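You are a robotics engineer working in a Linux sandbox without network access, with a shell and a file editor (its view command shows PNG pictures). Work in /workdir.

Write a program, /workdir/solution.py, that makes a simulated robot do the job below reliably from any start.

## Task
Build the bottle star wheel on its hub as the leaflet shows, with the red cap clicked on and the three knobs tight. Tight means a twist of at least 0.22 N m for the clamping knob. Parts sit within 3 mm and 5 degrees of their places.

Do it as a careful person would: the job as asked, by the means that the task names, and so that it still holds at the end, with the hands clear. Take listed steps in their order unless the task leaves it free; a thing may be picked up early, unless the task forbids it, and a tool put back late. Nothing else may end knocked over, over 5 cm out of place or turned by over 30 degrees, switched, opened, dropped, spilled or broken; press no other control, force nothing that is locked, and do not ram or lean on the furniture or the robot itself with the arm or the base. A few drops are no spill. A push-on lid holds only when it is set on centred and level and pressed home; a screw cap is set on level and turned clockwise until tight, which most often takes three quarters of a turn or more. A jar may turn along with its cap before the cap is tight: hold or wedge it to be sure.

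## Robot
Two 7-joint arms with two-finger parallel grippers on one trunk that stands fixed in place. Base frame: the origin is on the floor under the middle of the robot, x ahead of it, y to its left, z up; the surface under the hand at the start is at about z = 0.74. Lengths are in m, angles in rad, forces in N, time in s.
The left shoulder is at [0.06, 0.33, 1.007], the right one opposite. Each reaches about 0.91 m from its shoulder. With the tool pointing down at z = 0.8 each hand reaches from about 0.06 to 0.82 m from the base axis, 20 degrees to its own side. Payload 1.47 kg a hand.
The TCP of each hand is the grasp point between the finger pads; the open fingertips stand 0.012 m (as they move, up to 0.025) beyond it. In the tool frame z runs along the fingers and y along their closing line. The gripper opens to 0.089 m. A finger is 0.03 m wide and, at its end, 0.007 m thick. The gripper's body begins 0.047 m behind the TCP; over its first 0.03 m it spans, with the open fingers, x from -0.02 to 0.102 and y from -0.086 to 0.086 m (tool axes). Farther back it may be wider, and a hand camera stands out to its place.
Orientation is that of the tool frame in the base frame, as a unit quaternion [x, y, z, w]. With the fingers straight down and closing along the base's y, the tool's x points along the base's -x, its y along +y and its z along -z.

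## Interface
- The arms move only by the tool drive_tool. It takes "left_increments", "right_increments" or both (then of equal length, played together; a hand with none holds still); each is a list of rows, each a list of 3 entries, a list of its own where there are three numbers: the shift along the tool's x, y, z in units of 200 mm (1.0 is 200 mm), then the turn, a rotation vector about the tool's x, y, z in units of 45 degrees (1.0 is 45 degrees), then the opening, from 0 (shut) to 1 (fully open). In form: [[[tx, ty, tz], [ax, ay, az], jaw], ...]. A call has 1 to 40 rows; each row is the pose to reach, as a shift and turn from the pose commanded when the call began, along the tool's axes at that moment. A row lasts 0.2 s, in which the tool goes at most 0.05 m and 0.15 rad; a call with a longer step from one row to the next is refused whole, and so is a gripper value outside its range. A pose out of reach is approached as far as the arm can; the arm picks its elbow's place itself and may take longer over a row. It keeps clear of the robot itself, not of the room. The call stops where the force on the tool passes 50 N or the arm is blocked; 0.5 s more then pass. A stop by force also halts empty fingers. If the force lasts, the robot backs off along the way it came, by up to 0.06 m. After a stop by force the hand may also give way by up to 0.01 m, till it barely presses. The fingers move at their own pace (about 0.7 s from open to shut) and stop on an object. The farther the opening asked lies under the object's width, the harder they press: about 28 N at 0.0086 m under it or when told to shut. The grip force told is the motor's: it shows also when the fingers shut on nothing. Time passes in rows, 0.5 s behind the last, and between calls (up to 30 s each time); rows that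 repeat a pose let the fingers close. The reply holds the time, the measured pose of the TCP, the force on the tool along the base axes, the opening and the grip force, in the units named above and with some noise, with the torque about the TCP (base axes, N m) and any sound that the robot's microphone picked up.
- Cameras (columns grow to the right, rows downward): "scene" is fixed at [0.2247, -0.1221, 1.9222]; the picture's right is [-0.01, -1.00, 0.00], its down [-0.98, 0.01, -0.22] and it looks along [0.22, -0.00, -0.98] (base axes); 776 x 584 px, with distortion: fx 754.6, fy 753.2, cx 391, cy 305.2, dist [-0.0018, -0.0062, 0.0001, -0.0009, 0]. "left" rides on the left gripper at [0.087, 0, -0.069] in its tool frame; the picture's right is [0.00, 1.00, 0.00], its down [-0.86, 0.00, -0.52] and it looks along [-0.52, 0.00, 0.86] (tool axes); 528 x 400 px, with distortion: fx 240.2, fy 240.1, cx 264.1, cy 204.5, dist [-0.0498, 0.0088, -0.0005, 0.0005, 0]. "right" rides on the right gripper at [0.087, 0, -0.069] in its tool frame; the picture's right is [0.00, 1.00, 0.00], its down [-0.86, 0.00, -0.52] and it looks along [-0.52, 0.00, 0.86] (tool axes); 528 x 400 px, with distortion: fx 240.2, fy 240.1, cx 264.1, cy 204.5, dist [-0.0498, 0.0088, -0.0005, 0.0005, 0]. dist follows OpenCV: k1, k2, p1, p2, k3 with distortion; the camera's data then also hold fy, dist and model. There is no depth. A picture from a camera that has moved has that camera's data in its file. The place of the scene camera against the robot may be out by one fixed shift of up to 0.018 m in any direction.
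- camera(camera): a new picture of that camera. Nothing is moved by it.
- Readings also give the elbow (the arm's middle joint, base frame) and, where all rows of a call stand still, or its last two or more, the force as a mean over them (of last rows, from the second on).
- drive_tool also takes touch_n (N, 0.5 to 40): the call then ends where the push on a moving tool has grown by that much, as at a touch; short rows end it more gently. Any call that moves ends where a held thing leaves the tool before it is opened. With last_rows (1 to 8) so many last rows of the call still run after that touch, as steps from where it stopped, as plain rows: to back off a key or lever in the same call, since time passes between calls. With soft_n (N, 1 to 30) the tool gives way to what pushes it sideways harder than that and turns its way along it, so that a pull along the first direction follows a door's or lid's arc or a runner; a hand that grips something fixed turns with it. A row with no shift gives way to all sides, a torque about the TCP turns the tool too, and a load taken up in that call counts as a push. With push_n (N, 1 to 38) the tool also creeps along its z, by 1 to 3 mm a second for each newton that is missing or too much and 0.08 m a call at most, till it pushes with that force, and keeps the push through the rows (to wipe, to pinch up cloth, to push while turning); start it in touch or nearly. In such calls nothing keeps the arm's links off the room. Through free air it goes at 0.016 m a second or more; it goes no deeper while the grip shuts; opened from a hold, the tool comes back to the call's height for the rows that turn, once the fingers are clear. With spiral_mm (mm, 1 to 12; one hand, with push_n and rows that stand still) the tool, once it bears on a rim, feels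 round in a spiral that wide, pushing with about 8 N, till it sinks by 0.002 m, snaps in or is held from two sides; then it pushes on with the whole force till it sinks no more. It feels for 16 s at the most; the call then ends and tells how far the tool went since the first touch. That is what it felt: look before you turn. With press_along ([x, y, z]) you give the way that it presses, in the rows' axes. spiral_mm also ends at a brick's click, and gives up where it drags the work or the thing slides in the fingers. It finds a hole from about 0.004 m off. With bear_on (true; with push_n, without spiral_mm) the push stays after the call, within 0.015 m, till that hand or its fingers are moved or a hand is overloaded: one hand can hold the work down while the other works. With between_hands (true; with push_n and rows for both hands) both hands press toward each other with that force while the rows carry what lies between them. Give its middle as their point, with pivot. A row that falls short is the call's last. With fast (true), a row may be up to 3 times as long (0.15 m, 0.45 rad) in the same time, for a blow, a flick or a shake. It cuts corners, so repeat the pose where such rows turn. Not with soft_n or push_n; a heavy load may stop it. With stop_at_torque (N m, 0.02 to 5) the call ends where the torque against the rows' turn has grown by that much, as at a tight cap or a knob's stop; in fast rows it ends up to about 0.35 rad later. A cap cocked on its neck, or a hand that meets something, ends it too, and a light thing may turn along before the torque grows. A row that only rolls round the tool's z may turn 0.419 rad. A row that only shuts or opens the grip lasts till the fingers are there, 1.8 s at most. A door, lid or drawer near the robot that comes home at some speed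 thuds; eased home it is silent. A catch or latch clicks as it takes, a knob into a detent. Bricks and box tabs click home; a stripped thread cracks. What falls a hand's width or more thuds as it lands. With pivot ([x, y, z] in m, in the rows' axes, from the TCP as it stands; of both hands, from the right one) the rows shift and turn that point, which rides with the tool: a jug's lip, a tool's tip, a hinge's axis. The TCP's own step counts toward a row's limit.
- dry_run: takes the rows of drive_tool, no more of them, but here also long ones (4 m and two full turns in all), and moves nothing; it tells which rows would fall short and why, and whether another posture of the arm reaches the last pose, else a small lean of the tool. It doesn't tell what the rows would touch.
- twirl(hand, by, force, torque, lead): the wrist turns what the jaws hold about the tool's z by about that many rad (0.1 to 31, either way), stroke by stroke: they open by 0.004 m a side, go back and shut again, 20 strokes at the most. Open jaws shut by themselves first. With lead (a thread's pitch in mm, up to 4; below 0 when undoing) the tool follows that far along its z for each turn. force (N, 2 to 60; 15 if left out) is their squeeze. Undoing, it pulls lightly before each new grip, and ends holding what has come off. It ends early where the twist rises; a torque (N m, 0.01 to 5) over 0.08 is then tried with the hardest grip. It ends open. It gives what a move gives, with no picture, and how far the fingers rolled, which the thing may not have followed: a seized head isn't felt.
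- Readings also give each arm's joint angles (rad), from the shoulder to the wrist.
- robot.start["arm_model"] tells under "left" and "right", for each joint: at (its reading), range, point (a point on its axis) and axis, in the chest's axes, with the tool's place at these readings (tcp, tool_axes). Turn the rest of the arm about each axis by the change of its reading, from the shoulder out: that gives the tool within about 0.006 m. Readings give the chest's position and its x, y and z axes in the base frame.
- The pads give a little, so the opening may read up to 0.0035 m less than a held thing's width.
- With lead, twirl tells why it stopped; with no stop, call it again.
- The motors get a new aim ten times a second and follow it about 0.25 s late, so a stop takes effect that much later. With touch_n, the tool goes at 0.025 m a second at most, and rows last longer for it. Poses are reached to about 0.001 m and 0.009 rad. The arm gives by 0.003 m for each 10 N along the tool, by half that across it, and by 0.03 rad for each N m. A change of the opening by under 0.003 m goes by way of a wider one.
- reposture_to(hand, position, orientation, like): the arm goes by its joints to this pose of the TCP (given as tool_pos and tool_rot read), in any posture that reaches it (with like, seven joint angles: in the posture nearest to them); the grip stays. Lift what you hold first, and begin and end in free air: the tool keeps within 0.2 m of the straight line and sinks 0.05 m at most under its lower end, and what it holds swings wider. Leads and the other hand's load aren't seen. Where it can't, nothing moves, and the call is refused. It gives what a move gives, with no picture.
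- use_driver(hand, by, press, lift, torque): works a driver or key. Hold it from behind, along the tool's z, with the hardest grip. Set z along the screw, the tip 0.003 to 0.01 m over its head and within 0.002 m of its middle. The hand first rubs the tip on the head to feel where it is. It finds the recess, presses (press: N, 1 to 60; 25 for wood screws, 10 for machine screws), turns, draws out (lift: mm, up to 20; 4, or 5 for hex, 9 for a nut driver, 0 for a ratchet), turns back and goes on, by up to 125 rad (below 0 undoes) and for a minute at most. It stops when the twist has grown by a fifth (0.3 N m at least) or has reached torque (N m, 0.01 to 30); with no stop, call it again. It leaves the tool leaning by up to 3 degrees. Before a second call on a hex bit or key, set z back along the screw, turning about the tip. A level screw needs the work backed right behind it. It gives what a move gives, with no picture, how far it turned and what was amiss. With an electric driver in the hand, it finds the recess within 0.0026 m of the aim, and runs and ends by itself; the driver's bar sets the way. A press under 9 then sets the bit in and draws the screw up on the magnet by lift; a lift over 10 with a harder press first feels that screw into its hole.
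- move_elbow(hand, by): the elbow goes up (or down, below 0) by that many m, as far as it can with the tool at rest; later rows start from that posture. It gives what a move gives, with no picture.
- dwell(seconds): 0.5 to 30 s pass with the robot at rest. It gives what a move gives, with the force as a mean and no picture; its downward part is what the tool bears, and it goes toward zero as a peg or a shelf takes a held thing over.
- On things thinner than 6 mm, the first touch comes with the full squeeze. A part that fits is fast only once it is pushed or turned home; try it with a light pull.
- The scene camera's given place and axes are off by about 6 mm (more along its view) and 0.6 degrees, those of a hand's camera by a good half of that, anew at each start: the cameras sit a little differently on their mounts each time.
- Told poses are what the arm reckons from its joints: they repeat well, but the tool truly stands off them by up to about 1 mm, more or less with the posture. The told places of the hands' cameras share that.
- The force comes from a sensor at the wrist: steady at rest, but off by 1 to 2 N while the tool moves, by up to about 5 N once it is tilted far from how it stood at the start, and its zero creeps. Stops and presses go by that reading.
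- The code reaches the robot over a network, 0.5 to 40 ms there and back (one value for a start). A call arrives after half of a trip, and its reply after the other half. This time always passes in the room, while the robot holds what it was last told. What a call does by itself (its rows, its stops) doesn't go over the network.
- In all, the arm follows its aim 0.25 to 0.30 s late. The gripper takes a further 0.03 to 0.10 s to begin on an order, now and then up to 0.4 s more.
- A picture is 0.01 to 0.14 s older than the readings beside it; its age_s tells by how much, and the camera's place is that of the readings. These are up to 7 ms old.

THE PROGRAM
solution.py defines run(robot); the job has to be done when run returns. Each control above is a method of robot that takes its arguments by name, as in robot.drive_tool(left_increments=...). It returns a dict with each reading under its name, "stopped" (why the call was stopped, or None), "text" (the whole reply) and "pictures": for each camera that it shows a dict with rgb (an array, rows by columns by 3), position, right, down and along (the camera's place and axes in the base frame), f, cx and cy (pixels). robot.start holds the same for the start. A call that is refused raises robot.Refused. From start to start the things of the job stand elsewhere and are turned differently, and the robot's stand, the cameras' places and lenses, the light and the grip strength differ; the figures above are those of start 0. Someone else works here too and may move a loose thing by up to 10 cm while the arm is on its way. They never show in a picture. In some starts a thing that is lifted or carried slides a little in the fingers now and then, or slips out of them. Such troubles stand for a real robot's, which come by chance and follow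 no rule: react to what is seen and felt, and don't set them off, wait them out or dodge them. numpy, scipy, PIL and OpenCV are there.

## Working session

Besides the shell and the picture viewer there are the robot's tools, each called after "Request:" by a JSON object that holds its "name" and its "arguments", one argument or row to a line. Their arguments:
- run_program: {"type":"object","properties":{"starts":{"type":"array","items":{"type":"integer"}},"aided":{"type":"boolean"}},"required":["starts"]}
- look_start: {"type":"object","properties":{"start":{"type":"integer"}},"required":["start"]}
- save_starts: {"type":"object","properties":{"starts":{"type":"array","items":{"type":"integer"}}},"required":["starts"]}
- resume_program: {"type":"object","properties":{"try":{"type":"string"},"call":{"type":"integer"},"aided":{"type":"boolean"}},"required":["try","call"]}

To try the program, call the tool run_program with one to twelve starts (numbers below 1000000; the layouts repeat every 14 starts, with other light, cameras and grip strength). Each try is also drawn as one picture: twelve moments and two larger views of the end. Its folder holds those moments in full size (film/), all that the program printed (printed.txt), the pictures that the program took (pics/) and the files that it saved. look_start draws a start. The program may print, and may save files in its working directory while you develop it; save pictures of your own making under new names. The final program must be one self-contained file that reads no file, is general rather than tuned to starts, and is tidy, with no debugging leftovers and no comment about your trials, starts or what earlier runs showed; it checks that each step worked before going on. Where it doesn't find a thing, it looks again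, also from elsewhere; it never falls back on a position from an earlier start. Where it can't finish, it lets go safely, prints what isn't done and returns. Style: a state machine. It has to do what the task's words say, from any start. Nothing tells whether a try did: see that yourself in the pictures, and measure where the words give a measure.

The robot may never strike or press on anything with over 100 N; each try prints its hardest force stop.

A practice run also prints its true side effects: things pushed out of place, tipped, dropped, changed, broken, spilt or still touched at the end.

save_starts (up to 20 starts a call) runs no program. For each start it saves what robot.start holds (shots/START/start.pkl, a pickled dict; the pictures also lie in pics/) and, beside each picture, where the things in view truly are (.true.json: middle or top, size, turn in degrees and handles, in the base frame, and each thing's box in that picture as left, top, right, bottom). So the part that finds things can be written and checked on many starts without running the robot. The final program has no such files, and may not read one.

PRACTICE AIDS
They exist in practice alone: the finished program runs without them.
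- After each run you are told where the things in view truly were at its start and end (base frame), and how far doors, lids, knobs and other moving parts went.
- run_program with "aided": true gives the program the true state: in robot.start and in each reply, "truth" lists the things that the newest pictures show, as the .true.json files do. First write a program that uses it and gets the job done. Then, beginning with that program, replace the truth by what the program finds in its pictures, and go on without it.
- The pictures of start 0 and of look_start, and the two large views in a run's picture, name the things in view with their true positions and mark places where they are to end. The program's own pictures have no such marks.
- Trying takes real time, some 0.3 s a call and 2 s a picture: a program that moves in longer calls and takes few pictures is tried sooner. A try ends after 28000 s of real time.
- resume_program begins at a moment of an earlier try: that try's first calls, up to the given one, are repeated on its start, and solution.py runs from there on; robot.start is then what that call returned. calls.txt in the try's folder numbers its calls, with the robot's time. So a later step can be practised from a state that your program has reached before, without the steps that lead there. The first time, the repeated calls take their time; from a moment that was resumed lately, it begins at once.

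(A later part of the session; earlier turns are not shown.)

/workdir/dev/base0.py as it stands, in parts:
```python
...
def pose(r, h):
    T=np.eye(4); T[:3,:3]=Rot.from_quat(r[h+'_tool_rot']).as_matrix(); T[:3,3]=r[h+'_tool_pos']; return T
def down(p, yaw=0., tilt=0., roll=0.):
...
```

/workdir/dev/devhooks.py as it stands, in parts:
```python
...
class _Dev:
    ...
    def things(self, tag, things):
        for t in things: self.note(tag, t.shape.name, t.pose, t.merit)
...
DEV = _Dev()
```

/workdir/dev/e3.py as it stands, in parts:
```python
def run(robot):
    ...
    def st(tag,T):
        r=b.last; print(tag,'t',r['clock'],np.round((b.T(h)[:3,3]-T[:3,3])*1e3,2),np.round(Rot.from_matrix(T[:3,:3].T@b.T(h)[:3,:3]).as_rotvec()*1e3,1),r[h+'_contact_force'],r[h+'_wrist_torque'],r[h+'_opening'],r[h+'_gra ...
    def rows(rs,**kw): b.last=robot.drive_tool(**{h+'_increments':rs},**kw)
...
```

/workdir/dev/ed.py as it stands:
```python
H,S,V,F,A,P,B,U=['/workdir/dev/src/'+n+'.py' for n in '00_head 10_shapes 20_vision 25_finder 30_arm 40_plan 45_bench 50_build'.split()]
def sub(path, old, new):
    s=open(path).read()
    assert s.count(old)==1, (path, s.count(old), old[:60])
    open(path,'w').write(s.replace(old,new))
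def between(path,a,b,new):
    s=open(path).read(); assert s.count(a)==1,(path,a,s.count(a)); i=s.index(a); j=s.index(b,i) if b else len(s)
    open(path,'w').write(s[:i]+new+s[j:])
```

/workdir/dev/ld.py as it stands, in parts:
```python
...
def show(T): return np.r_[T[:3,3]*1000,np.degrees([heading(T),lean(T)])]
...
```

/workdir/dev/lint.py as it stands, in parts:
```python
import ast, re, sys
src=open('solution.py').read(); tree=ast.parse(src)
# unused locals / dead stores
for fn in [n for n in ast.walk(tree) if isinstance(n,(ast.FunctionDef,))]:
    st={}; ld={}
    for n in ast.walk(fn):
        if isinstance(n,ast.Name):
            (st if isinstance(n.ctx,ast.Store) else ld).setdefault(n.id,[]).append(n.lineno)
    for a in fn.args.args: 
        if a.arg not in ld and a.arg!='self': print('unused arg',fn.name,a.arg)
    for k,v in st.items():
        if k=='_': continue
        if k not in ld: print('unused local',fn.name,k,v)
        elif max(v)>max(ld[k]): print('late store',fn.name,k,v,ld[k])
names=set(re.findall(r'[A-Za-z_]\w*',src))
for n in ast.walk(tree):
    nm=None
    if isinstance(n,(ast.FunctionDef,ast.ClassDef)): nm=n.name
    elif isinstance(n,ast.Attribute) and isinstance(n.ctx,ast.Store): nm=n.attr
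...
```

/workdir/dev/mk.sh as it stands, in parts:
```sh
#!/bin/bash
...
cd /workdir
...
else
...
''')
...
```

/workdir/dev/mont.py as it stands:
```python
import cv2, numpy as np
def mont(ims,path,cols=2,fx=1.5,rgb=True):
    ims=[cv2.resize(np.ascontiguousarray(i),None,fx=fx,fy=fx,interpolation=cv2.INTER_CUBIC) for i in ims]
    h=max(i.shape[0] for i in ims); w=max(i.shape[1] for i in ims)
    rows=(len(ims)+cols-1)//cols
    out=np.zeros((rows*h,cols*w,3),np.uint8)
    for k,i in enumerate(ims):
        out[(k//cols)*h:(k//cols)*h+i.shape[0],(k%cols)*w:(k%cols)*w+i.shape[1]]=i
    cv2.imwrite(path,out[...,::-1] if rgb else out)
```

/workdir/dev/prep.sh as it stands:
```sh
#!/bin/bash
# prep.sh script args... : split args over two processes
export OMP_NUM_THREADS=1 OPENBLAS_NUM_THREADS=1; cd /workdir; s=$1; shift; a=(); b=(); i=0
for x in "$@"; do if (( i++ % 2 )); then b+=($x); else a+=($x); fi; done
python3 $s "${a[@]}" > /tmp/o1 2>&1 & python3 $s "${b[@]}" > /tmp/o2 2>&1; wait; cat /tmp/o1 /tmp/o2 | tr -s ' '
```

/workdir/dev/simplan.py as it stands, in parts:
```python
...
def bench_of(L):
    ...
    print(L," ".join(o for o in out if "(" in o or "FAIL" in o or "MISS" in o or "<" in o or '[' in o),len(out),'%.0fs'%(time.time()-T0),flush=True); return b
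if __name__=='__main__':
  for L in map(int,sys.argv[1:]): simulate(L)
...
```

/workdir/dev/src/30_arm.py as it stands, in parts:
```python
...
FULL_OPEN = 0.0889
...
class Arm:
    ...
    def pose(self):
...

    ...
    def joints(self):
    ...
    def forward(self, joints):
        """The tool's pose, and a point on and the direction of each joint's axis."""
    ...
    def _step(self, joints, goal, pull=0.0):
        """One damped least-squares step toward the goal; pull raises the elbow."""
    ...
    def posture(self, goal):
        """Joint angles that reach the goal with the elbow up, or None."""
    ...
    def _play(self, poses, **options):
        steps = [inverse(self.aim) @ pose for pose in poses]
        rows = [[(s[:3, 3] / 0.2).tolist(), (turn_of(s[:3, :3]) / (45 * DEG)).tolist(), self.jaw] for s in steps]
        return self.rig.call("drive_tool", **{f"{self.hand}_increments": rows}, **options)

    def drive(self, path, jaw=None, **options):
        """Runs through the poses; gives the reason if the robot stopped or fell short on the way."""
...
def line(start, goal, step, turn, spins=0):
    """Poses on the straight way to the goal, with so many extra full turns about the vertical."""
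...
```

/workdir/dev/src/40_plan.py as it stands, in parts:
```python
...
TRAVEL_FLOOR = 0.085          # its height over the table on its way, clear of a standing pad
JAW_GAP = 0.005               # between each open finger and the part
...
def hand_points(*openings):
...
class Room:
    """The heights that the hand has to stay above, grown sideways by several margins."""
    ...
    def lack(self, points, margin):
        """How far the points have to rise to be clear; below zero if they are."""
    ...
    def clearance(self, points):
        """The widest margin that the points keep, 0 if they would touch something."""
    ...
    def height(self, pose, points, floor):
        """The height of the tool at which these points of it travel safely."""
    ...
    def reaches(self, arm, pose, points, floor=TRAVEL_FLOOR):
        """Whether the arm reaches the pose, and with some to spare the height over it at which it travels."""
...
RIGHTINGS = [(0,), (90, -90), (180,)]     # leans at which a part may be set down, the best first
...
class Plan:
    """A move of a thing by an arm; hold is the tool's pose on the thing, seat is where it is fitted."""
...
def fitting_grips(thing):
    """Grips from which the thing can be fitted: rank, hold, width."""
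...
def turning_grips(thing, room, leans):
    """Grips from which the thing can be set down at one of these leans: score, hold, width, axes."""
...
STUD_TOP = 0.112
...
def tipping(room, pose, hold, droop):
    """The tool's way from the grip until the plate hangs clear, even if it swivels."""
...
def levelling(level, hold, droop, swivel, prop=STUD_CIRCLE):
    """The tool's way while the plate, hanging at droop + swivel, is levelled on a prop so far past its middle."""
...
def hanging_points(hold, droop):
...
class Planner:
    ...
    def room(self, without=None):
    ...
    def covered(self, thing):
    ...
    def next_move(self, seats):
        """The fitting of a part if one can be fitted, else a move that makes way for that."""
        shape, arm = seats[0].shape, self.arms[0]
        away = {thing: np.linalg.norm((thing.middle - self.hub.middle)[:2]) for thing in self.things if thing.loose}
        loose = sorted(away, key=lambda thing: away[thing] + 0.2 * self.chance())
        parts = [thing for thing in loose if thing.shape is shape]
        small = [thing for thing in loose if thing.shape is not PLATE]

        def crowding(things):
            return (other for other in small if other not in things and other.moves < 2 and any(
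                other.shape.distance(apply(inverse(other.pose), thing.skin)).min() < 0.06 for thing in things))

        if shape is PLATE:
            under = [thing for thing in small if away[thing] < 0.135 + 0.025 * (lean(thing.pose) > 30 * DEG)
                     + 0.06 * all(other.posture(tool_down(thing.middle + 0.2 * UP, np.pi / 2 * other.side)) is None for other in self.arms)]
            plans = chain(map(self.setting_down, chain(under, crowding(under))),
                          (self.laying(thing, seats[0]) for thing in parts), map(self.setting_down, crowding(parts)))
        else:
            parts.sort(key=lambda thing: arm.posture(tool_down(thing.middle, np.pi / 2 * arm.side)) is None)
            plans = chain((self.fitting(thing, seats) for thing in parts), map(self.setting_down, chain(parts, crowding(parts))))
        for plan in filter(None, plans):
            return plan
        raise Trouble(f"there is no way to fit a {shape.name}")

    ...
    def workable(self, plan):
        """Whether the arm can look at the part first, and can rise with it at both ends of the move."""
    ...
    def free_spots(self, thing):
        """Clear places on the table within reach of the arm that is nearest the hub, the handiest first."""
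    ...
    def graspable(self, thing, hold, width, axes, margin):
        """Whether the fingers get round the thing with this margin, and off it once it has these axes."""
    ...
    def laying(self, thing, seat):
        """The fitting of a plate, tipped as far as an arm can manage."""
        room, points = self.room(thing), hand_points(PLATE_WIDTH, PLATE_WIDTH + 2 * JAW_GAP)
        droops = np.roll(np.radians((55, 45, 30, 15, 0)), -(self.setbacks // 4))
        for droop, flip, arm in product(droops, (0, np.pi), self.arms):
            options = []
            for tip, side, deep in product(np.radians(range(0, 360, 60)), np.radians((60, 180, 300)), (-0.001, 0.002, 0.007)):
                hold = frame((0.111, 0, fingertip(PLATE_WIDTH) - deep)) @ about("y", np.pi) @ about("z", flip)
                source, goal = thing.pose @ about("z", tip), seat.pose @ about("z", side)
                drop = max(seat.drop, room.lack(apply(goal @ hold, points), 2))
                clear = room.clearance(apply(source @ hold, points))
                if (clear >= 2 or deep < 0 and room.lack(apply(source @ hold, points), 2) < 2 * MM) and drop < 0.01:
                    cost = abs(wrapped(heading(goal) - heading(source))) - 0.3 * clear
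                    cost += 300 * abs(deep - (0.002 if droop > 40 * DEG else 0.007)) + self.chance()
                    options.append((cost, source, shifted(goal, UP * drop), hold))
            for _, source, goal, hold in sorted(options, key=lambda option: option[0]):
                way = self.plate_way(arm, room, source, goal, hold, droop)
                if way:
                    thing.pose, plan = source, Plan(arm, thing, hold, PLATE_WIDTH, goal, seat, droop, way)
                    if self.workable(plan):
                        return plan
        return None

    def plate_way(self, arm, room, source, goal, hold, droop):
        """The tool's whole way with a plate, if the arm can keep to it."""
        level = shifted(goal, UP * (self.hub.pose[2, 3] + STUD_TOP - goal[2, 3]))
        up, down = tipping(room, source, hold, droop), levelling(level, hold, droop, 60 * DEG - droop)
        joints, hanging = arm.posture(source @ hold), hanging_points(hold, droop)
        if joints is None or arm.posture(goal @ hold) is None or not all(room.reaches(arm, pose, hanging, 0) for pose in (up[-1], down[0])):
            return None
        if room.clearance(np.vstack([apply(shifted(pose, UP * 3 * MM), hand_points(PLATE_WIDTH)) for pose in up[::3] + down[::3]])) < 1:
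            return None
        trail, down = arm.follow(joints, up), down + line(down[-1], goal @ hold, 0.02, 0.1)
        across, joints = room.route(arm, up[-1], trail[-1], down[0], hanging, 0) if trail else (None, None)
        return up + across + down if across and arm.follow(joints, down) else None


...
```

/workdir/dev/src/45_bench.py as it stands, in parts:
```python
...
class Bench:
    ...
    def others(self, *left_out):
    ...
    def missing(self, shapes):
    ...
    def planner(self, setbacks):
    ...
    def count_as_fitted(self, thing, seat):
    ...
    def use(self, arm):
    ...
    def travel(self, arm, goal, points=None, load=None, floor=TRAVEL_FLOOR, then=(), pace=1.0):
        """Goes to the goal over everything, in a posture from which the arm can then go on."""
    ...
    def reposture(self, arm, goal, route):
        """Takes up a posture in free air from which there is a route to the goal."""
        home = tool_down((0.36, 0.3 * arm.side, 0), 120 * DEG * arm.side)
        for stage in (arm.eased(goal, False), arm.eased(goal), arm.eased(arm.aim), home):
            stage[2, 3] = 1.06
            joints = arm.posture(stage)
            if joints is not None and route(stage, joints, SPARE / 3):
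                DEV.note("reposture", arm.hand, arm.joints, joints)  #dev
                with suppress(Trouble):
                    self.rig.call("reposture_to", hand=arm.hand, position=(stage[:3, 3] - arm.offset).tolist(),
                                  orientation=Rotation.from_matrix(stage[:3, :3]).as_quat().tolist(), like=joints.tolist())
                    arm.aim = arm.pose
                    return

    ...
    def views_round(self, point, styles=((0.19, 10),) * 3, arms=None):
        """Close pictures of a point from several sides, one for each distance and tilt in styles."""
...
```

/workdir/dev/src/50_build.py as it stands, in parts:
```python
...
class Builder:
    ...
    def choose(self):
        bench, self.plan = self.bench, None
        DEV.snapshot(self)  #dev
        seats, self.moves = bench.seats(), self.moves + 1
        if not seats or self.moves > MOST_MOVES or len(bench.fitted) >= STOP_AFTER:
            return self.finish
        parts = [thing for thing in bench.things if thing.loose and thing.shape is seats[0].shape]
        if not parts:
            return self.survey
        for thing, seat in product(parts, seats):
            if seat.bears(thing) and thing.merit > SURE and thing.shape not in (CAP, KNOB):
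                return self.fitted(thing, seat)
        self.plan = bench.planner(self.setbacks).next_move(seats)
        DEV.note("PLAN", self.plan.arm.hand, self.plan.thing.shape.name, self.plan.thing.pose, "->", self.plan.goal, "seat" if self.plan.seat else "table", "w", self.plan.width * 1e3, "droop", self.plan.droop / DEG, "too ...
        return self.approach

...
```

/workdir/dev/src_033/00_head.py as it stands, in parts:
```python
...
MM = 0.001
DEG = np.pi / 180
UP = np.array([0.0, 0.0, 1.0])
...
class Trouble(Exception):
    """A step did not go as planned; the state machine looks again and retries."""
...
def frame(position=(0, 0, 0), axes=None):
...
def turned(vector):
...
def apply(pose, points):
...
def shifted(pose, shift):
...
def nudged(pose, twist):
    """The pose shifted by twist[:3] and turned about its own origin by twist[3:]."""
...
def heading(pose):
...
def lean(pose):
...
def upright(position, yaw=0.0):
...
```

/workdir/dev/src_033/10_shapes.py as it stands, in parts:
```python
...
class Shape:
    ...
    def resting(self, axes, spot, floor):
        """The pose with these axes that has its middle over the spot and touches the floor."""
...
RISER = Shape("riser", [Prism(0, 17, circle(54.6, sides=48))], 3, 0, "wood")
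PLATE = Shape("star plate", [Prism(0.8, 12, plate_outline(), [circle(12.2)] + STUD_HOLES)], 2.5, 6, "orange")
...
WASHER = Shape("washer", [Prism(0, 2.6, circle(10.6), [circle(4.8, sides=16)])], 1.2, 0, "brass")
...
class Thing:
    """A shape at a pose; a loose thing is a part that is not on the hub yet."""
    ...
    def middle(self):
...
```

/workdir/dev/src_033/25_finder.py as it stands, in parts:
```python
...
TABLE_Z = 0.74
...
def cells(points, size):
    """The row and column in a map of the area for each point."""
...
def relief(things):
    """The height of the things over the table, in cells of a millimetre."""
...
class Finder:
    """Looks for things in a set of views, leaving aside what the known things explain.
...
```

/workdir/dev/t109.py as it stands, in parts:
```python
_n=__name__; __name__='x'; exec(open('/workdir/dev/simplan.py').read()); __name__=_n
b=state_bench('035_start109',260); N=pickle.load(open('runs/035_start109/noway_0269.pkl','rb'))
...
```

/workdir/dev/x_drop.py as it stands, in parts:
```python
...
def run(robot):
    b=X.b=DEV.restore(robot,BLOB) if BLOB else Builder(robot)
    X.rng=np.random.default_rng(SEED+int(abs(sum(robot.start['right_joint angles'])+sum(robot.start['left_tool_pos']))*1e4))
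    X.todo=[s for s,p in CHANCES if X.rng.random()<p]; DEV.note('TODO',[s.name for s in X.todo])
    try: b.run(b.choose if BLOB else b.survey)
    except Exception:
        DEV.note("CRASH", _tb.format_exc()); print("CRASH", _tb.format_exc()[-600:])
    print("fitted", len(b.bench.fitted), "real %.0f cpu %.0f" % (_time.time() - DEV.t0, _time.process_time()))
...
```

```bash
cd /workdir; head -3 dev/rv.py | cut -c1-200; cat > dev/kinfuzz.py <<'EOF'
# kinematic dry run of whole builds (no physics, no vision) with pose noise and things moved: L:seed
_n=__name__; __name__='x'; exec(open('/workdir/dev/simplan.py').read()); __name__=_n
DEV.note=lambda *a:None; DEV.called=lambda *a:None; DEV.feel=lambda *a:None
class _P:
    dump=staticmethod(lambda *a:None)
_pickle=_P
_open=open
def open(f,*a): return None if str(f).startswith('noway') else _open(f,*a)
def kinematic(b,rng):
    rig=b.rig; rig.readings=dict(rig.readings); R=rig.readings; R['text']=''
    def put(arm,j):
        T=arm.forward(j)[0]; R[arm.hand+'_joint angles']=j; R[arm.hand+'_tool_pos']=T[:3,3]; R[arm.hand+'_tool_rot']=Rotation.from_matrix(T[:3,:3]).as_quat(); R[arm.hand+'_opening']=arm.jaw*FULL_OPEN
    for a in rig.arms: put(a,a.joints); a.aim=a.pose
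    def call(control,**k):
        R['stopped']=None
        if control=='drive_tool':
            hand='left' if 'left_increments' in k else 'right'; arm=[a for a in rig.arms if a.hand==hand][0]; j=arm.joints; T=arm.aim; drift=rng.normal(0,0.004)
            for t,r,_ in k[hand+'_increments']:
                g=T@frame(np.array(t)*0.2,turned(np.array(r)*45*DEG)); j=j.copy(); j[2]+=drift
                for _ in range(3): j,e=arm._step(j,g)
                j=np.clip(j,arm.limits[:,0]-np.array([.08,.08,.08,.3,1.1,1.5,.08]),arm.limits[:,1]+np.array([.08,.08,.08,.08,1.1,.08,.08]))
            put(arm,j)
        else:
            arm=[a for a in rig.arms if a.hand==k['hand']][0]
            if control=='reposture_to': put(arm,np.array(k['like']))
            else:
                j=arm.joints; g=arm.pose
                for c in range(25): j,e=arm._step(j,g,0.5 if c<15 else 0)
                put(arm,j)
        return None
    rig.call=call
def go(arm,path,tag):
    if arm.drive(path+path[-1:]): raise Trouble('short '+tag)
def execute(b,plan,rng):
    arm,t=plan.arm,plan.thing; b.use(arm); arm.jaw=(plan.opening+0.03)/FULL_OPEN; beside,*across=plan.lookout; stage='approach'
    try:
        b.travel(arm,beside,then=across+line(across[-1],t.pose@plan.hold,0.02,0.1)+plan.way); go(arm,across,'across')
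        go(arm,line(arm.aim,t.pose@plan.hold,0.01,0.1),'grip'); arm.jaw=plan.width/FULL_OPEN; stage='carry'
        if t.shape is PLATE:
            go(arm,tipping(b.room(t),t.pose,plan.hold,plan.droop),'tip'); plan.hold=nudged(plan.hold,np.r_[rng.normal(0,0.8*MM,3),0,0,rng.normal(0,0.8*DEG)])
            level=shifted(plan.goal,UP*(TABLE_Z+STUD_TOP-plan.goal[2,3]))
            down,points=levelling(level,plan.hold,plan.droop,60*DEG-plan.droop),hanging_points(plan.hold,plan.droop)
            over=shifted(down[0],UP*max(0,b.room(t).height(down[0],points,0)-down[0][2,3]))
            b.travel(arm,over,points,t,0,line(over,down[0],0.025,0.1)+down,0.6)
            down=levelling(level,plan.hold,plan.droop,max(60*DEG-plan.droop,rng.uniform(5,30)*DEG)); over=shifted(down[0],UP*max(0,over[2,3]-down[0][2,3]))
            go(arm,line(arm.aim,over,0.012,0.06),'over'); go(arm,line(over,down[0],0.02,0.1)+down,'down')
        else:
            go(arm,line(arm.aim,shifted(arm.aim,UP*0.03),0.01,0.1),'lift'); plan.hold=nudged(plan.hold,np.r_[rng.normal(0,0.6*MM,3),rng.normal(0,0.8*DEG,3)])
            if plan.seat:
                above=shifted(plan.goal,UP*(plan.seat.entry-plan.seat.drop+0.008))@plan.hold
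                b.travel(arm,above,plan.points(),t,then=line(above,plan.goal@plan.hold,0.02,0.1))
            else: b.travel(arm,shifted(plan.goal,UP*0.02)@plan.hold,plan.points(),t,then=[plan.goal@plan.hold])
        go(arm,line(arm.aim,plan.goal@plan.hold,0.01,0.1),'goal'); go(arm,line(arm.aim,shifted(arm.aim,UP*0.04),0.012,0.1),'rise')
    except Trouble as e:
        arm.drive(line(arm.aim,shifted(arm.aim,UP*0.04),0.012,0.1)); b.views_round(t.middle)
        raise Trouble(f'{stage}:{t.shape.name}:{arm.hand[0]}:{str(e)[-18:]}')
def someone(b,t,rng):
    for _ in range(60):
        a=rng.uniform(0,2*np.pi); p=nudged(t.pose,np.r_[rng.uniform(0.03,0.1)*np.array([np.cos(a),np.sin(a)]),0,0,0,rng.uniform(-.5,.5)])
        if t.shape is not PLATE: p=t.shape.resting(p[:3,:3],apply(p,t.shape.middle),TABLE_Z)
        pts=apply(p,t.shape.skin); 
        if b.top[cells(pts,Finder.CELL)].all() and Room(b.others(t),b.wall).lack(shifted(frame(),UP*3*MM)[:3,3]+pts,3)<=0: t.pose=p; return ' moved:%s%s'%(t.shape.name,(t.middle[:2]*1e3).round().astype(int))
    return ''
def build(L,seed,moves=3):
    rng=np.random.default_rng(seed*100+L); b=bench_of(L); b.rig.look=lambda arm:None; kinematic(b,rng); out=[]; setbacks=0; steps=0; moved=''
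    for t in b.things:
        if t.loose: t.pose=nudged(t.pose,np.r_[rng.normal(0,0.8*MM,3),rng.normal(0,0.3*DEG,3)])
    if rng.random()<.5: b.arms.reverse()
    when=set(rng.integers(0,24,moves).tolist())
    while b.seats() and steps<70 and setbacks<=10:
        seats=b.seats(); steps+=1
        if not any(t.loose and t.shape is seats[0].shape for t in b.things): out.append('MISSING'); break
        try:
            plan=b.planner(setbacks).next_move(seats); t=plan.thing
            if steps in when and t.shape is not WASHER: moved+=someone(b,t,rng); continue
            execute(b,plan,rng)
        except Trouble as e:
            setbacks+=1; out.append(str(e).replace('there is ',''))
            if 'to fit' in str(e) and setbacks>3: break
            continue
        if t.shape is PLATE and lean(t.pose)<2*DEG and t.pose[2,3]>0.752 and b.missing([RISER]*2): b.things.append(Thing(RISER,upright((*t.pose[:2,3],TABLE_Z))))
        t.pose=plan.goal
        if plan.seat: b.count_as_fitted(t,plan.seat); setbacks=0
        else: t.moves+=1
    return b,out,steps,moved
if __name__=='__main__':
  for arg in sys.argv[1:]:
    L,seed=map(int,arg.split(':')); T0=time.time(); b,out,steps,moved=build(L,seed)
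    print(arg,'FAIL'+moved if b.seats() else 'ok',steps,dict(Counter(out)) or '','%.0fs'%(time.time()-T0),flush=True)
EOF
time dev/prep.sh dev/kinfuzz.py $(for L in 0 1 2 3 4 5 6 7 8 9 10 11 12 13; do echo $L:1; done) | sort -n | cut -c1-260
```

```text
exec(open('/workdir/dev/ld.py').read())
SHAPES={x.name:x for x in LARGE+SMALL}
HUBS={0:(.53,-.15),3:(.53,-.15),4:(.53,-.15),1:(.53,-.25),2:(.53,-.05),7:(.53,-.05),10:(.53,-.05),5:(.58,0),6:(.58,-.2),13:(.58,-.2),8:(.58,-.05),9:(.53,0),11:(.48,-.1),12:(.63,-.15)}
real	0m1.216s
user	0m1.763s
sys	0m0.317s
```

```bash
cd /workdir; cat /tmp/o1 | tail; cat dev/ld.py
```

```text
import glob,pickle,sys,time,json
for _f in sorted(glob.glob("/workdir/dev/src/*.py"))+["/workdir/dev/devhooks.py"]: exec(compile(open(_f).read(),_f,'exec'))
sys.path.insert(0,'/workdir/dev')
from mont import mont
np.set_printoptions(precision=2,suppress=True,linewidth=180)
def overlay(view,items,zoom=4,half=60,others=(),centre=None,flip=False):
    c=view.project(apply(items[0][1],items[0][0].middle)) if centre is None else np.array(centre)
    x0,y0=np.round(c-half).astype(int)
    im=cv2.warpAffine(view.rgb,np.array([[zoom,0,-x0*zoom],[0,zoom,-y0*zoom]],float),(int(2*half*zoom),int(2*half*zoom)),flags=cv2.INTER_CUBIC)
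    for sh,T in items:
        o=Outline(sh,T,view,others,2); r,w=o.match(T,1.5)
        for p,ww in zip(o.pixels,w):
            cv2.circle(im,tuple(np.round((p-[x0,y0])*zoom).astype(int)),1,(0,255,255) if ww>0.4 else (255,0,255),-1)
    return im[::-1,::-1] if flip else im
def show(T): return np.r_[T[:3,3]*1000,np.degrees([heading(T),lean(T)])]
def shots(run):
    out=[]
    for s in pickle.load(open(glob.glob(f'/workdir/runs/{run}*/shots.pkl')[0],'rb')):
        C=s['tool']@CAMERA
        v=View(dict(right=C[:3,0],down=C[:3,1],along=C[:3,2],position=C[:3,3],f=s['focal'][0],fy=s['focal'][1],cx=s['centre'][0],cy=s['centre'][1],dist=s['lens'],rgb=s['rgb']),s['hand'],s['opening'],{s['hand']:s['mount']})
        v.tag=s['tag']; out.append(v)
    return out
def rectify(v,x0,x1,y0,y1,z,mmpx=0.5,grid=0.01):
    xs=np.arange(x1,x0,-mmpx*MM); ys=np.arange(y1,y0,-mmpx*MM)
    P=np.stack(np.broadcast_arrays(xs[:,None],ys[None,:],z),-1); px=v.project(P).astype(np.float32)
    im=cv2.remap(v.rgb,px,None,cv2.INTER_CUBIC)
    if grid:
        for x in np.arange(np.ceil(x0/grid),x1/grid)*grid:
            for y in np.arange(np.ceil(y0/grid),y1/grid)*grid:
                big=abs(x/0.05-round(x/0.05))<1e-6 and abs(y/0.05-round(y/0.05))<1e-6
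                cv2.circle(im,(int(round((y1-y)/mmpx/MM)),int(round((x1-x)/mmpx/MM))),2 if big else 0,(0,255,255) if big else (0,0,255),-1)
    return im
```

```bash
cd /workdir; sed -i "s/^_n=__name__; __name__='x'; exec(open('\/workdir\/dev\/simplan.py').read()); __name__=_n/_m=__name__; __name__='x'; exec(open('\/workdir\/dev\/simplan.py').read()); __name__=_m/" dev/kinfuzz.py; time dev/prep.sh dev/kinfuzz.py $(for L in 0 1 2 3 4 5 6 7 8 9 10 11 12 13; do echo $L:1; done) | sort -n | cut -c1-260
```

```text
0:1 ok 28 29s
1:1 ok 25 24s
2:1 ok 26 {'carry:star plate:l:short down': 1, 'carry:star plate:l:short over': 1} 28s
3:1 ok 27 30s
4:1 ok 26 24s
5:1 ok 26 25s
6:1 ok 29 33s
7:1 ok 24 22s
8:1 ok 26 29s
9:1 ok 25 22s
10:1 ok 31 {'carry:star plate:l:short over': 1} 24s
11:1 ok 28 23s
12:1 ok 30 31s
13:1 ok 28 26s
real	3m18.652s
user	5m57.191s
sys	0m8.923s
```

```bash
cd /workdir; cat > dev/t_k.py <<'EOF'
__name__='y'; exec(open('/workdir/dev/kinfuzz.py').read())
_go=go
def go(arm,path,tag):
    j0=arm.joints.copy(); a0=arm.aim.copy()
    if arm.drive(path+path[-1:]):
        print('  ',tag,arm.hand,'from',show(a0).round(),j0,'to',show(path[0]).round(),show(path[-1]).round(),'got',show(arm.pose).round(),arm.joints); raise Trouble('short '+tag)
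for arg in sys.argv[1:]:
    L,seed=map(int,arg.split(':')); b,out,steps,moved=build(L,seed); print(arg,out,moved)
EOF
dev/prep.sh dev/t_k.py 2:1 10:1 | cut -c1-330
```

```text
 down left from [ 514. -62. 1105. -121. 125.] [ 1.04 1.09 0.25 0.25 -1.22 2.17 -1.45] to [ 520. -66. 1091. -121. 125.] [ 584. 45. 875. -121. 180.] got [ 429. -84. 683. -160. 143.] [ 0.88 1.68 0.81 0.12 -0.94 2.02 -1.86]
 over left from [ 543. -27. 1107. -118. 125.] [ 0.89 0.8 0.23 0.75 -1.07 2.02 -1.27] to [ 538. -37. 1107. -118. 125.] [ 515. -77. 1107. -118. 125.] got [ 500. -70. 1091. -121. 124.] [ 1.1 1.18 -0.08 0.12 -0.96 2.18 -1.5 ]
2:1 ['carry:star plate:l:short down', 'carry:star plate:l:short over'] moved:knob[407 -18] moved:spacer[276 231]
 over left from [ 542. -29. 1110. -120. 125.] [ 0.81 0.84 0.49 0.71 -1.26 2.1 -1.28] to [ 536. -38. 1110. -120. 125.] [ 510. -84. 1110. -120. 125.] got [ 493. -73. 1107. -119. 124.] [ 1.08 1.09 0.31 0.24 -1.29 2.22 -1.42]
10:1 ['carry:star plate:l:short over'] moved:pad[379 454] moved:knob[ 560 -203]
```

```bash
cd /workdir; grep -n "def plate_way" -A16 dev/src/40_plan.py; cp -r dev/src /tmp/src_keep; cat > /tmp/e.py <<'EOF'
exec(open('dev/ed.py').read())
sub(P, """        if joints is None or arm.posture(goal @ hold) is None or not all(room.reaches(arm, pose, hanging, 0) for pose in (up[-1], down[0])):
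            return None
""", """        ends = (up[-1], down[0], levelling(level, hold, droop, 80 * DEG - droop)[0])     # the last for a plate that has swivelled
        if joints is None or arm.posture(goal @ hold) is None or not all(room.reaches(arm, pose, hanging, 0) for pose in ends):
            return None
""")
EOF
python3 /tmp/e.py; dev/prep.sh dev/basefuzz.py $(for L in 0 1 2 3 4 5 6 7 8 9 10 11 12 13; do echo $L:1; done) | sort -n > /tmp/after2.txt; paste /tmp/after.txt /tmp/after2.txt | grep -o "^[0-9]*:1\|plD[0-9]*\|FAIL" | tr '\n' ' ' | sed 's/ \([0-9]*:1\)/\n\1/g'
```

```text
431:    def plate_way(self, arm, room, source, goal, hold, droop):
432-        """The tool's whole way with a plate, if the arm can keep to it."""
433-        level = shifted(goal, UP * (self.hub.pose[2, 3] + STUD_TOP - goal[2, 3]))
434-        up, down = tipping(room, source, hold, droop), levelling(level, hold, droop, 60 * DEG - droop)
435-        joints, hanging = arm.posture(source @ hold), hanging_points(hold, droop)
436-        if joints is None or arm.posture(goal @ hold) is None or not all(room.reaches(arm, pose, hanging, 0) for pose in (up[-1], down[0])):
437-            return None
438-        if room.clearance(np.vstack([apply(shifted(pose, UP * 3 * MM), hand_points(PLATE_WIDTH)) for pose in up[::3] + down[::3]])) < 1:
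439-            return None
440-        trail, down = arm.follow(joints, up), down + line(down[-1], goal @ hold, 0.02, 0.1)
441-        across, joints = room.route(arm, up[-1], trail[-1], down[0], hanging, 0) if trail else (None, None)
442-        return up + across + down if across and arm.follow(joints, down) else None
443-
444-
445-def leaflet(hub):
446-    """The seats of each step of the leaflet, for a hub at this pose."""
447-    def on_studs(shape, height, drop):
0:1 plD55 plD55 plD55 plD55
1:1 plD55 plD55 plD55 plD55
2:1 plD55 plD55 plD55 plD45
3:1 plD55 plD55 plD55 plD55
4:1 plD55 plD55 plD55 plD55
5:1 plD55 plD55 plD55 plD55
6:1 plD55 plD55 plD55 plD55
7:1 plD55 plD55 plD45 plD55
8:1 plD0 plD55 plD55 FAIL
9:1 plD55 plD55 plD55 plD55
10:1 plD55 plD55 plD55 plD45
11:1 plD55 plD55 plD55 plD55
12:1 plD0 plD55 plD0 plD55
13:1 plD15 plD55 plD15 plD55 
```

```bash
cd /workdir; cat > /tmp/e.py <<'EOF'
exec(open('dev/ed.py').read())
sub(P, """        ends = (up[-1], down[0], levelling(level, hold, droop, 80 * DEG - droop)[0])     # the last for a plate that has swivelled
""", """        ends = (up[-1], down[0], levelling(level, hold, droop, steepest - droop)[0])
""")
sub(P, """    def plate_way(self, arm, room, source, goal, hold, droop):
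        \"\"\"The tool's whole way with a plate, if the arm can keep to it.\"\"\"
""", """    def plate_way(self, arm, room, source, goal, hold, droop, steepest):
        \"\"\"The tool's whole way with a plate, if the arm can keep to it even with the plate hanging so steeply.\"\"\"
""")
sub(P, """        for droop, flip, arm in product(droops, (0, np.pi), self.arms):
""", """        for droop, flip, steepest, arm in product(droops, (0, np.pi), np.radians((80, 60)), self.arms):
""")
sub(P, "self.plate_way(arm, room, source, goal, hold, droop)", "self.plate_way(arm, room, source, goal, hold, droop, steepest)")
EOF
python3 /tmp/e.py; cat > dev/t_pl.py <<'EOF'
__name__='x'; exec(open('/workdir/dev/simplan.py').read())
def reaches(self, arm, pose, points, floor=TRAVEL_FLOOR):
    rise = max(0, self.height(pose, points, floor) - pose[2, 3])
    return all(arm.posture(shifted(pose, UP * height)) is not None for height in (rise + (M if floor==0 else 0.01), 0))
Room.reaches=reaches
for L in map(int,sys.argv[1:]):
  line_=[]
  for M in (0.01,0.025):
    b=bench_of(L); out=[]
    try:
        while len(b.fitted)<5:
            t0=time.time(); plan=b.planner(0).next_move(b.seats()); t=plan.thing; b.arms.sort(key=lambda a:a is not plan.arm)
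            if t.shape is PLATE:
                if lean(t.pose)<2*DEG and t.pose[2,3]>0.752 and b.missing([RISER]*2): b.things.append(Thing(RISER,upright((*t.pose[:2,3],TABLE_Z))))
                out.append('%s D%.0f psi%.0f%s %.0fs'%(plan.arm.hand[0],plan.droop/DEG,heading(plan.goal)/DEG,' out' if plan.hold[0,0]>0 else '',time.time()-t0))
            t.pose=plan.goal
            if plan.seat: b.count_as_fitted(t,plan.seat)
            else: t.moves+=1
    except Trouble as e: out.append('FAIL')
    line_.append(', '.join(out))
  print(L,' | '.join(line_),flush=True)
EOF
dev/prep.sh dev/t_pl.py 0 1 2 3 4 5 6 7 8 9 10 11 12 13 | sort -n
```

```text
0 r D55 psi-60 0s, r D55 psi60 1s | r D55 psi-60 0s, r D55 psi60 1s
1 r D55 psi-60 0s, r D55 psi60 0s | r D55 psi-60 0s, r D55 psi60 0s
2 r D55 psi-60 1s, l D55 psi60 2s | r D55 psi-60 1s, l D55 psi60 2s
3 r D55 psi-60 0s, r D55 psi-60 1s | r D55 psi-60 0s, r D55 psi-60 1s
4 r D55 psi-60 0s, r D55 psi-60 0s | r D55 psi-60 0s, r D55 psi-60 0s
5 l D55 psi60 1s, r D55 psi-60 1s | l D55 psi60 2s, r D55 psi-60 1s
6 r D55 psi-60 0s, r D55 psi60 0s | r D55 psi-60 0s, r D55 psi60 0s
7 l D55 psi60 2s, r D55 psi-60 1s | l D55 psi60 2s, r D55 psi-60 1s
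8 l D0 psi180 16s, r D55 psi60 0s | l D0 psi180 16s, r D55 psi60 0s
9 r D55 psi-60 1s, l D55 psi60 1s | r D55 psi-60 1s, l D55 psi60 1s
10 r D55 psi-60 2s, l D55 psi60 1s | r D55 psi-60 2s, l D55 psi60 1s
11 r D55 psi-60 0s, r D55 psi-60 1s | r D55 psi-60 0s, r D55 psi-60 1s
12 r D0 psi-60 10s, r D55 psi60 0s | r D55 psi60 12s, r D0 psi-60 12s
13 r D15 psi180 11s, r D55 psi-60 0s | r D15 psi-60 11s, r D55 psi-60 0s
```

```bash
cd /workdir; timeout 570 dev/prep.sh dev/kinfuzz.py $(for s in 2 3; do for L in 0 1 2 3 4 5 6 7 8 9 10 11 12 13; do echo $L:$s; done; done) | sort -n | grep -v "ok [0-9]* [0-9]*s" | cut -c1-300; cat /tmp/o1 /tmp/o2 | wc -l
```

```text
5:2 ok 25 {'carry:pad:r:re is no way there': 1} 24s
10:2 ok 32 {'carry:star plate:l:short down': 1} 36s
28
```

```bash
cd /workdir; sed -i 's/b,out,steps,moved=build(L,seed)$/b,out,steps,moved=build(L,seed,3 if seed<4 else 9)/' dev/kinfuzz.py; dev/prep.sh dev/kinfuzz.py $(for s in 4 5 6 7 8 9; do for L in 0 1 2 3 4 5 6 7 8 9 10 11 12 13; do echo $L:$s; done; done) | sort -n > /tmp/kin.txt; grep -v "ok [0-9]* [0-9]*s" /tmp/kin.txt | cut -c1-420; wc -l < /tmp/kin.txt
```

```text
Still running in the background as job /tmp/bash_jobs.1000/c73ecd2ac72d (pid 13391).
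```

```bash
cat /tmp/bash_jobs.1000/c73ecd2ac72d/stdout
```

```text
1:8 FAIL moved:spacer[504 -51] moved:knob[ 626 -297] moved:knob[ 670 -227] moved:star plate[610 28] moved:star plate[ 511 -527] moved:spacer[488 -23] moved:spacer[444 117] moved:clamp disc[ 459 -685] 33 {'no way to fit a knob': 4} 35s
2:4 ok 32 {'carry:star plate:l:short down': 1} 29s
2:5 ok 31 {'carry:star plate:l:short down': 2} 32s
2:7 ok 31 {'carry:star plate:l:short over': 1} 24s
4:5 FAIL moved:knob[ 366 -129] moved:spacer[435 39] moved:spacer[498 71] 11 {'no way to fit a spacer': 4} 10s
6:8 ok 36 {'carry:pad:l:re is no way there': 1} 37s
7:7 ok 31 {'carry:star plate:l:short down': 1} 28s
10:5 ok 35 {'carry:star plate:l:short over': 1} 36s
13:8 FAIL moved:spacer[ 637 -305] moved:star plate[681 125] 13 {'no way to fit a star plate': 4} 108s
84
```

```bash
cd /workdir; cat > dev/t_k2.py <<'EOF'
__name__='y'; exec(open('/workdir/dev/kinfuzz.py').read())
for arg in sys.argv[1:]:
    L,seed=map(int,arg.split(':')); b,out,steps,moved=build(L,seed,9); P=b.planner(0); seats=b.seats()
    for t in [t for t in b.things if t.loose and t.shape is seats[0].shape]:
        room=P.room(t); print(arg,t.shape.name,show(t.pose).round(),'covered',P.covered(t),'moves',t.moves)
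        print(' clear',[room.clearance(apply(t.pose@h,hand_points(w,w+2*JAW_GAP))) for r,h,w in fitting_grips(t)])
        print(' reach',[''.join(a.hand[0] for a in b.arms if a.posture(t.pose@h) is not None) for r,h,w in fitting_grips(t)])
        for leans in RIGHTINGS:
            G=list(turning_grips(t,room,leans)); ok=[g for g in G if P.graspable(t,*g[1:],2)]; re_=[(a,g) for g in ok for a in b.arms if a.posture(t.pose@g[1]) is not None]
            print(' ',leans,len(G),len(ok),len(re_),sum(P.workable(Plan(a,t,g[1],g[2],t.pose)) for a,g in re_[:40]),len(P.free_spots(t)))
        h=np.uint8(np.clip(relief(b.things)*2000+40*cv2.resize(np.uint8(b.top),(1750,800))+cv2.resize(np.uint8(b.wall),(1750,800))*200,0,255)); r,c=cells(t.middle,MM)
        cv2.imwrite('/workdir/view/k_%d.png'%L,h[max(0,r-200):r+200,c-200:c+200][::-1,::-1])
EOF
dev/prep.sh dev/t_k2.py 1:8 4:5 | cut -c1-300; python3 -c "
import cv2,numpy as np
a=[cv2.resize(cv2.imread('view/k_%d.png'%k),(400,400)) for k in (1,4)]; cv2.imwrite('view/k.png',np.hstack(a))"
```

```text
1:8 knob [ 670. -227. 740. 7. 0.] covered False moves 0
 clear [0, 0, 0, 0, 0, 0]
 reach ['r', '', 'r', 'r', 'r', 'r']
 (0,) 240 0 0 0 442
 (90, -90) 105 0 0 0 442
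 (180,) 0 0 0 0 442
4:5 spacer [498. 71. 740. -1. 1.] covered False moves 0
 clear [0, 0, 0, 0, 0, 0, 0, 0, 0, 0, 0, 0, 0, 0, 0, 0, 0, 0, 0, 0, 0, 0, 0, 0]
 reach ['rl', 'rl', 'rl', 'r', 'r', 'r', 'rl', 'rl', 'l', 'l', 'l', 'rl', 'rl', 'rl', 'rl', 'rl', 'rl', 'rl', 'rl', 'rl', 'rl', 'rl', 'rl', 'rl']
 (0,) 34 0 0 0 351
 (90, -90) 6 0 0 0 351
 (180,) 0 0 0 0 351
```

View /workdir/view/k.png

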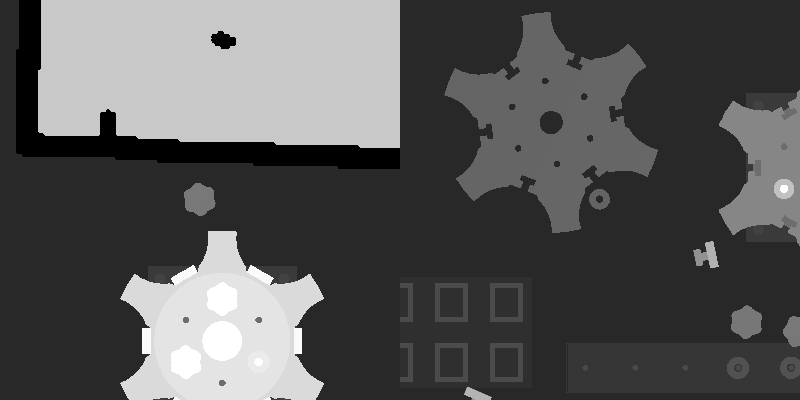

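```bash
cd /workdir; dev/mk.sh final && python3 dev/lint.py | grep unused; grep -n "DEV\|_pickle\|STOP_AFTER" solution.py; awk 'length>140' solution.py | wc -l; rm -rf dev/src_036; cp -r dev/src dev/src_036; cp solution.py dev/final_036.py
```

```text
built 2279
unused local explain covered [802, 810]
unused local explain plain [802, 811]
unused local explain taken [802, 804]
0
```

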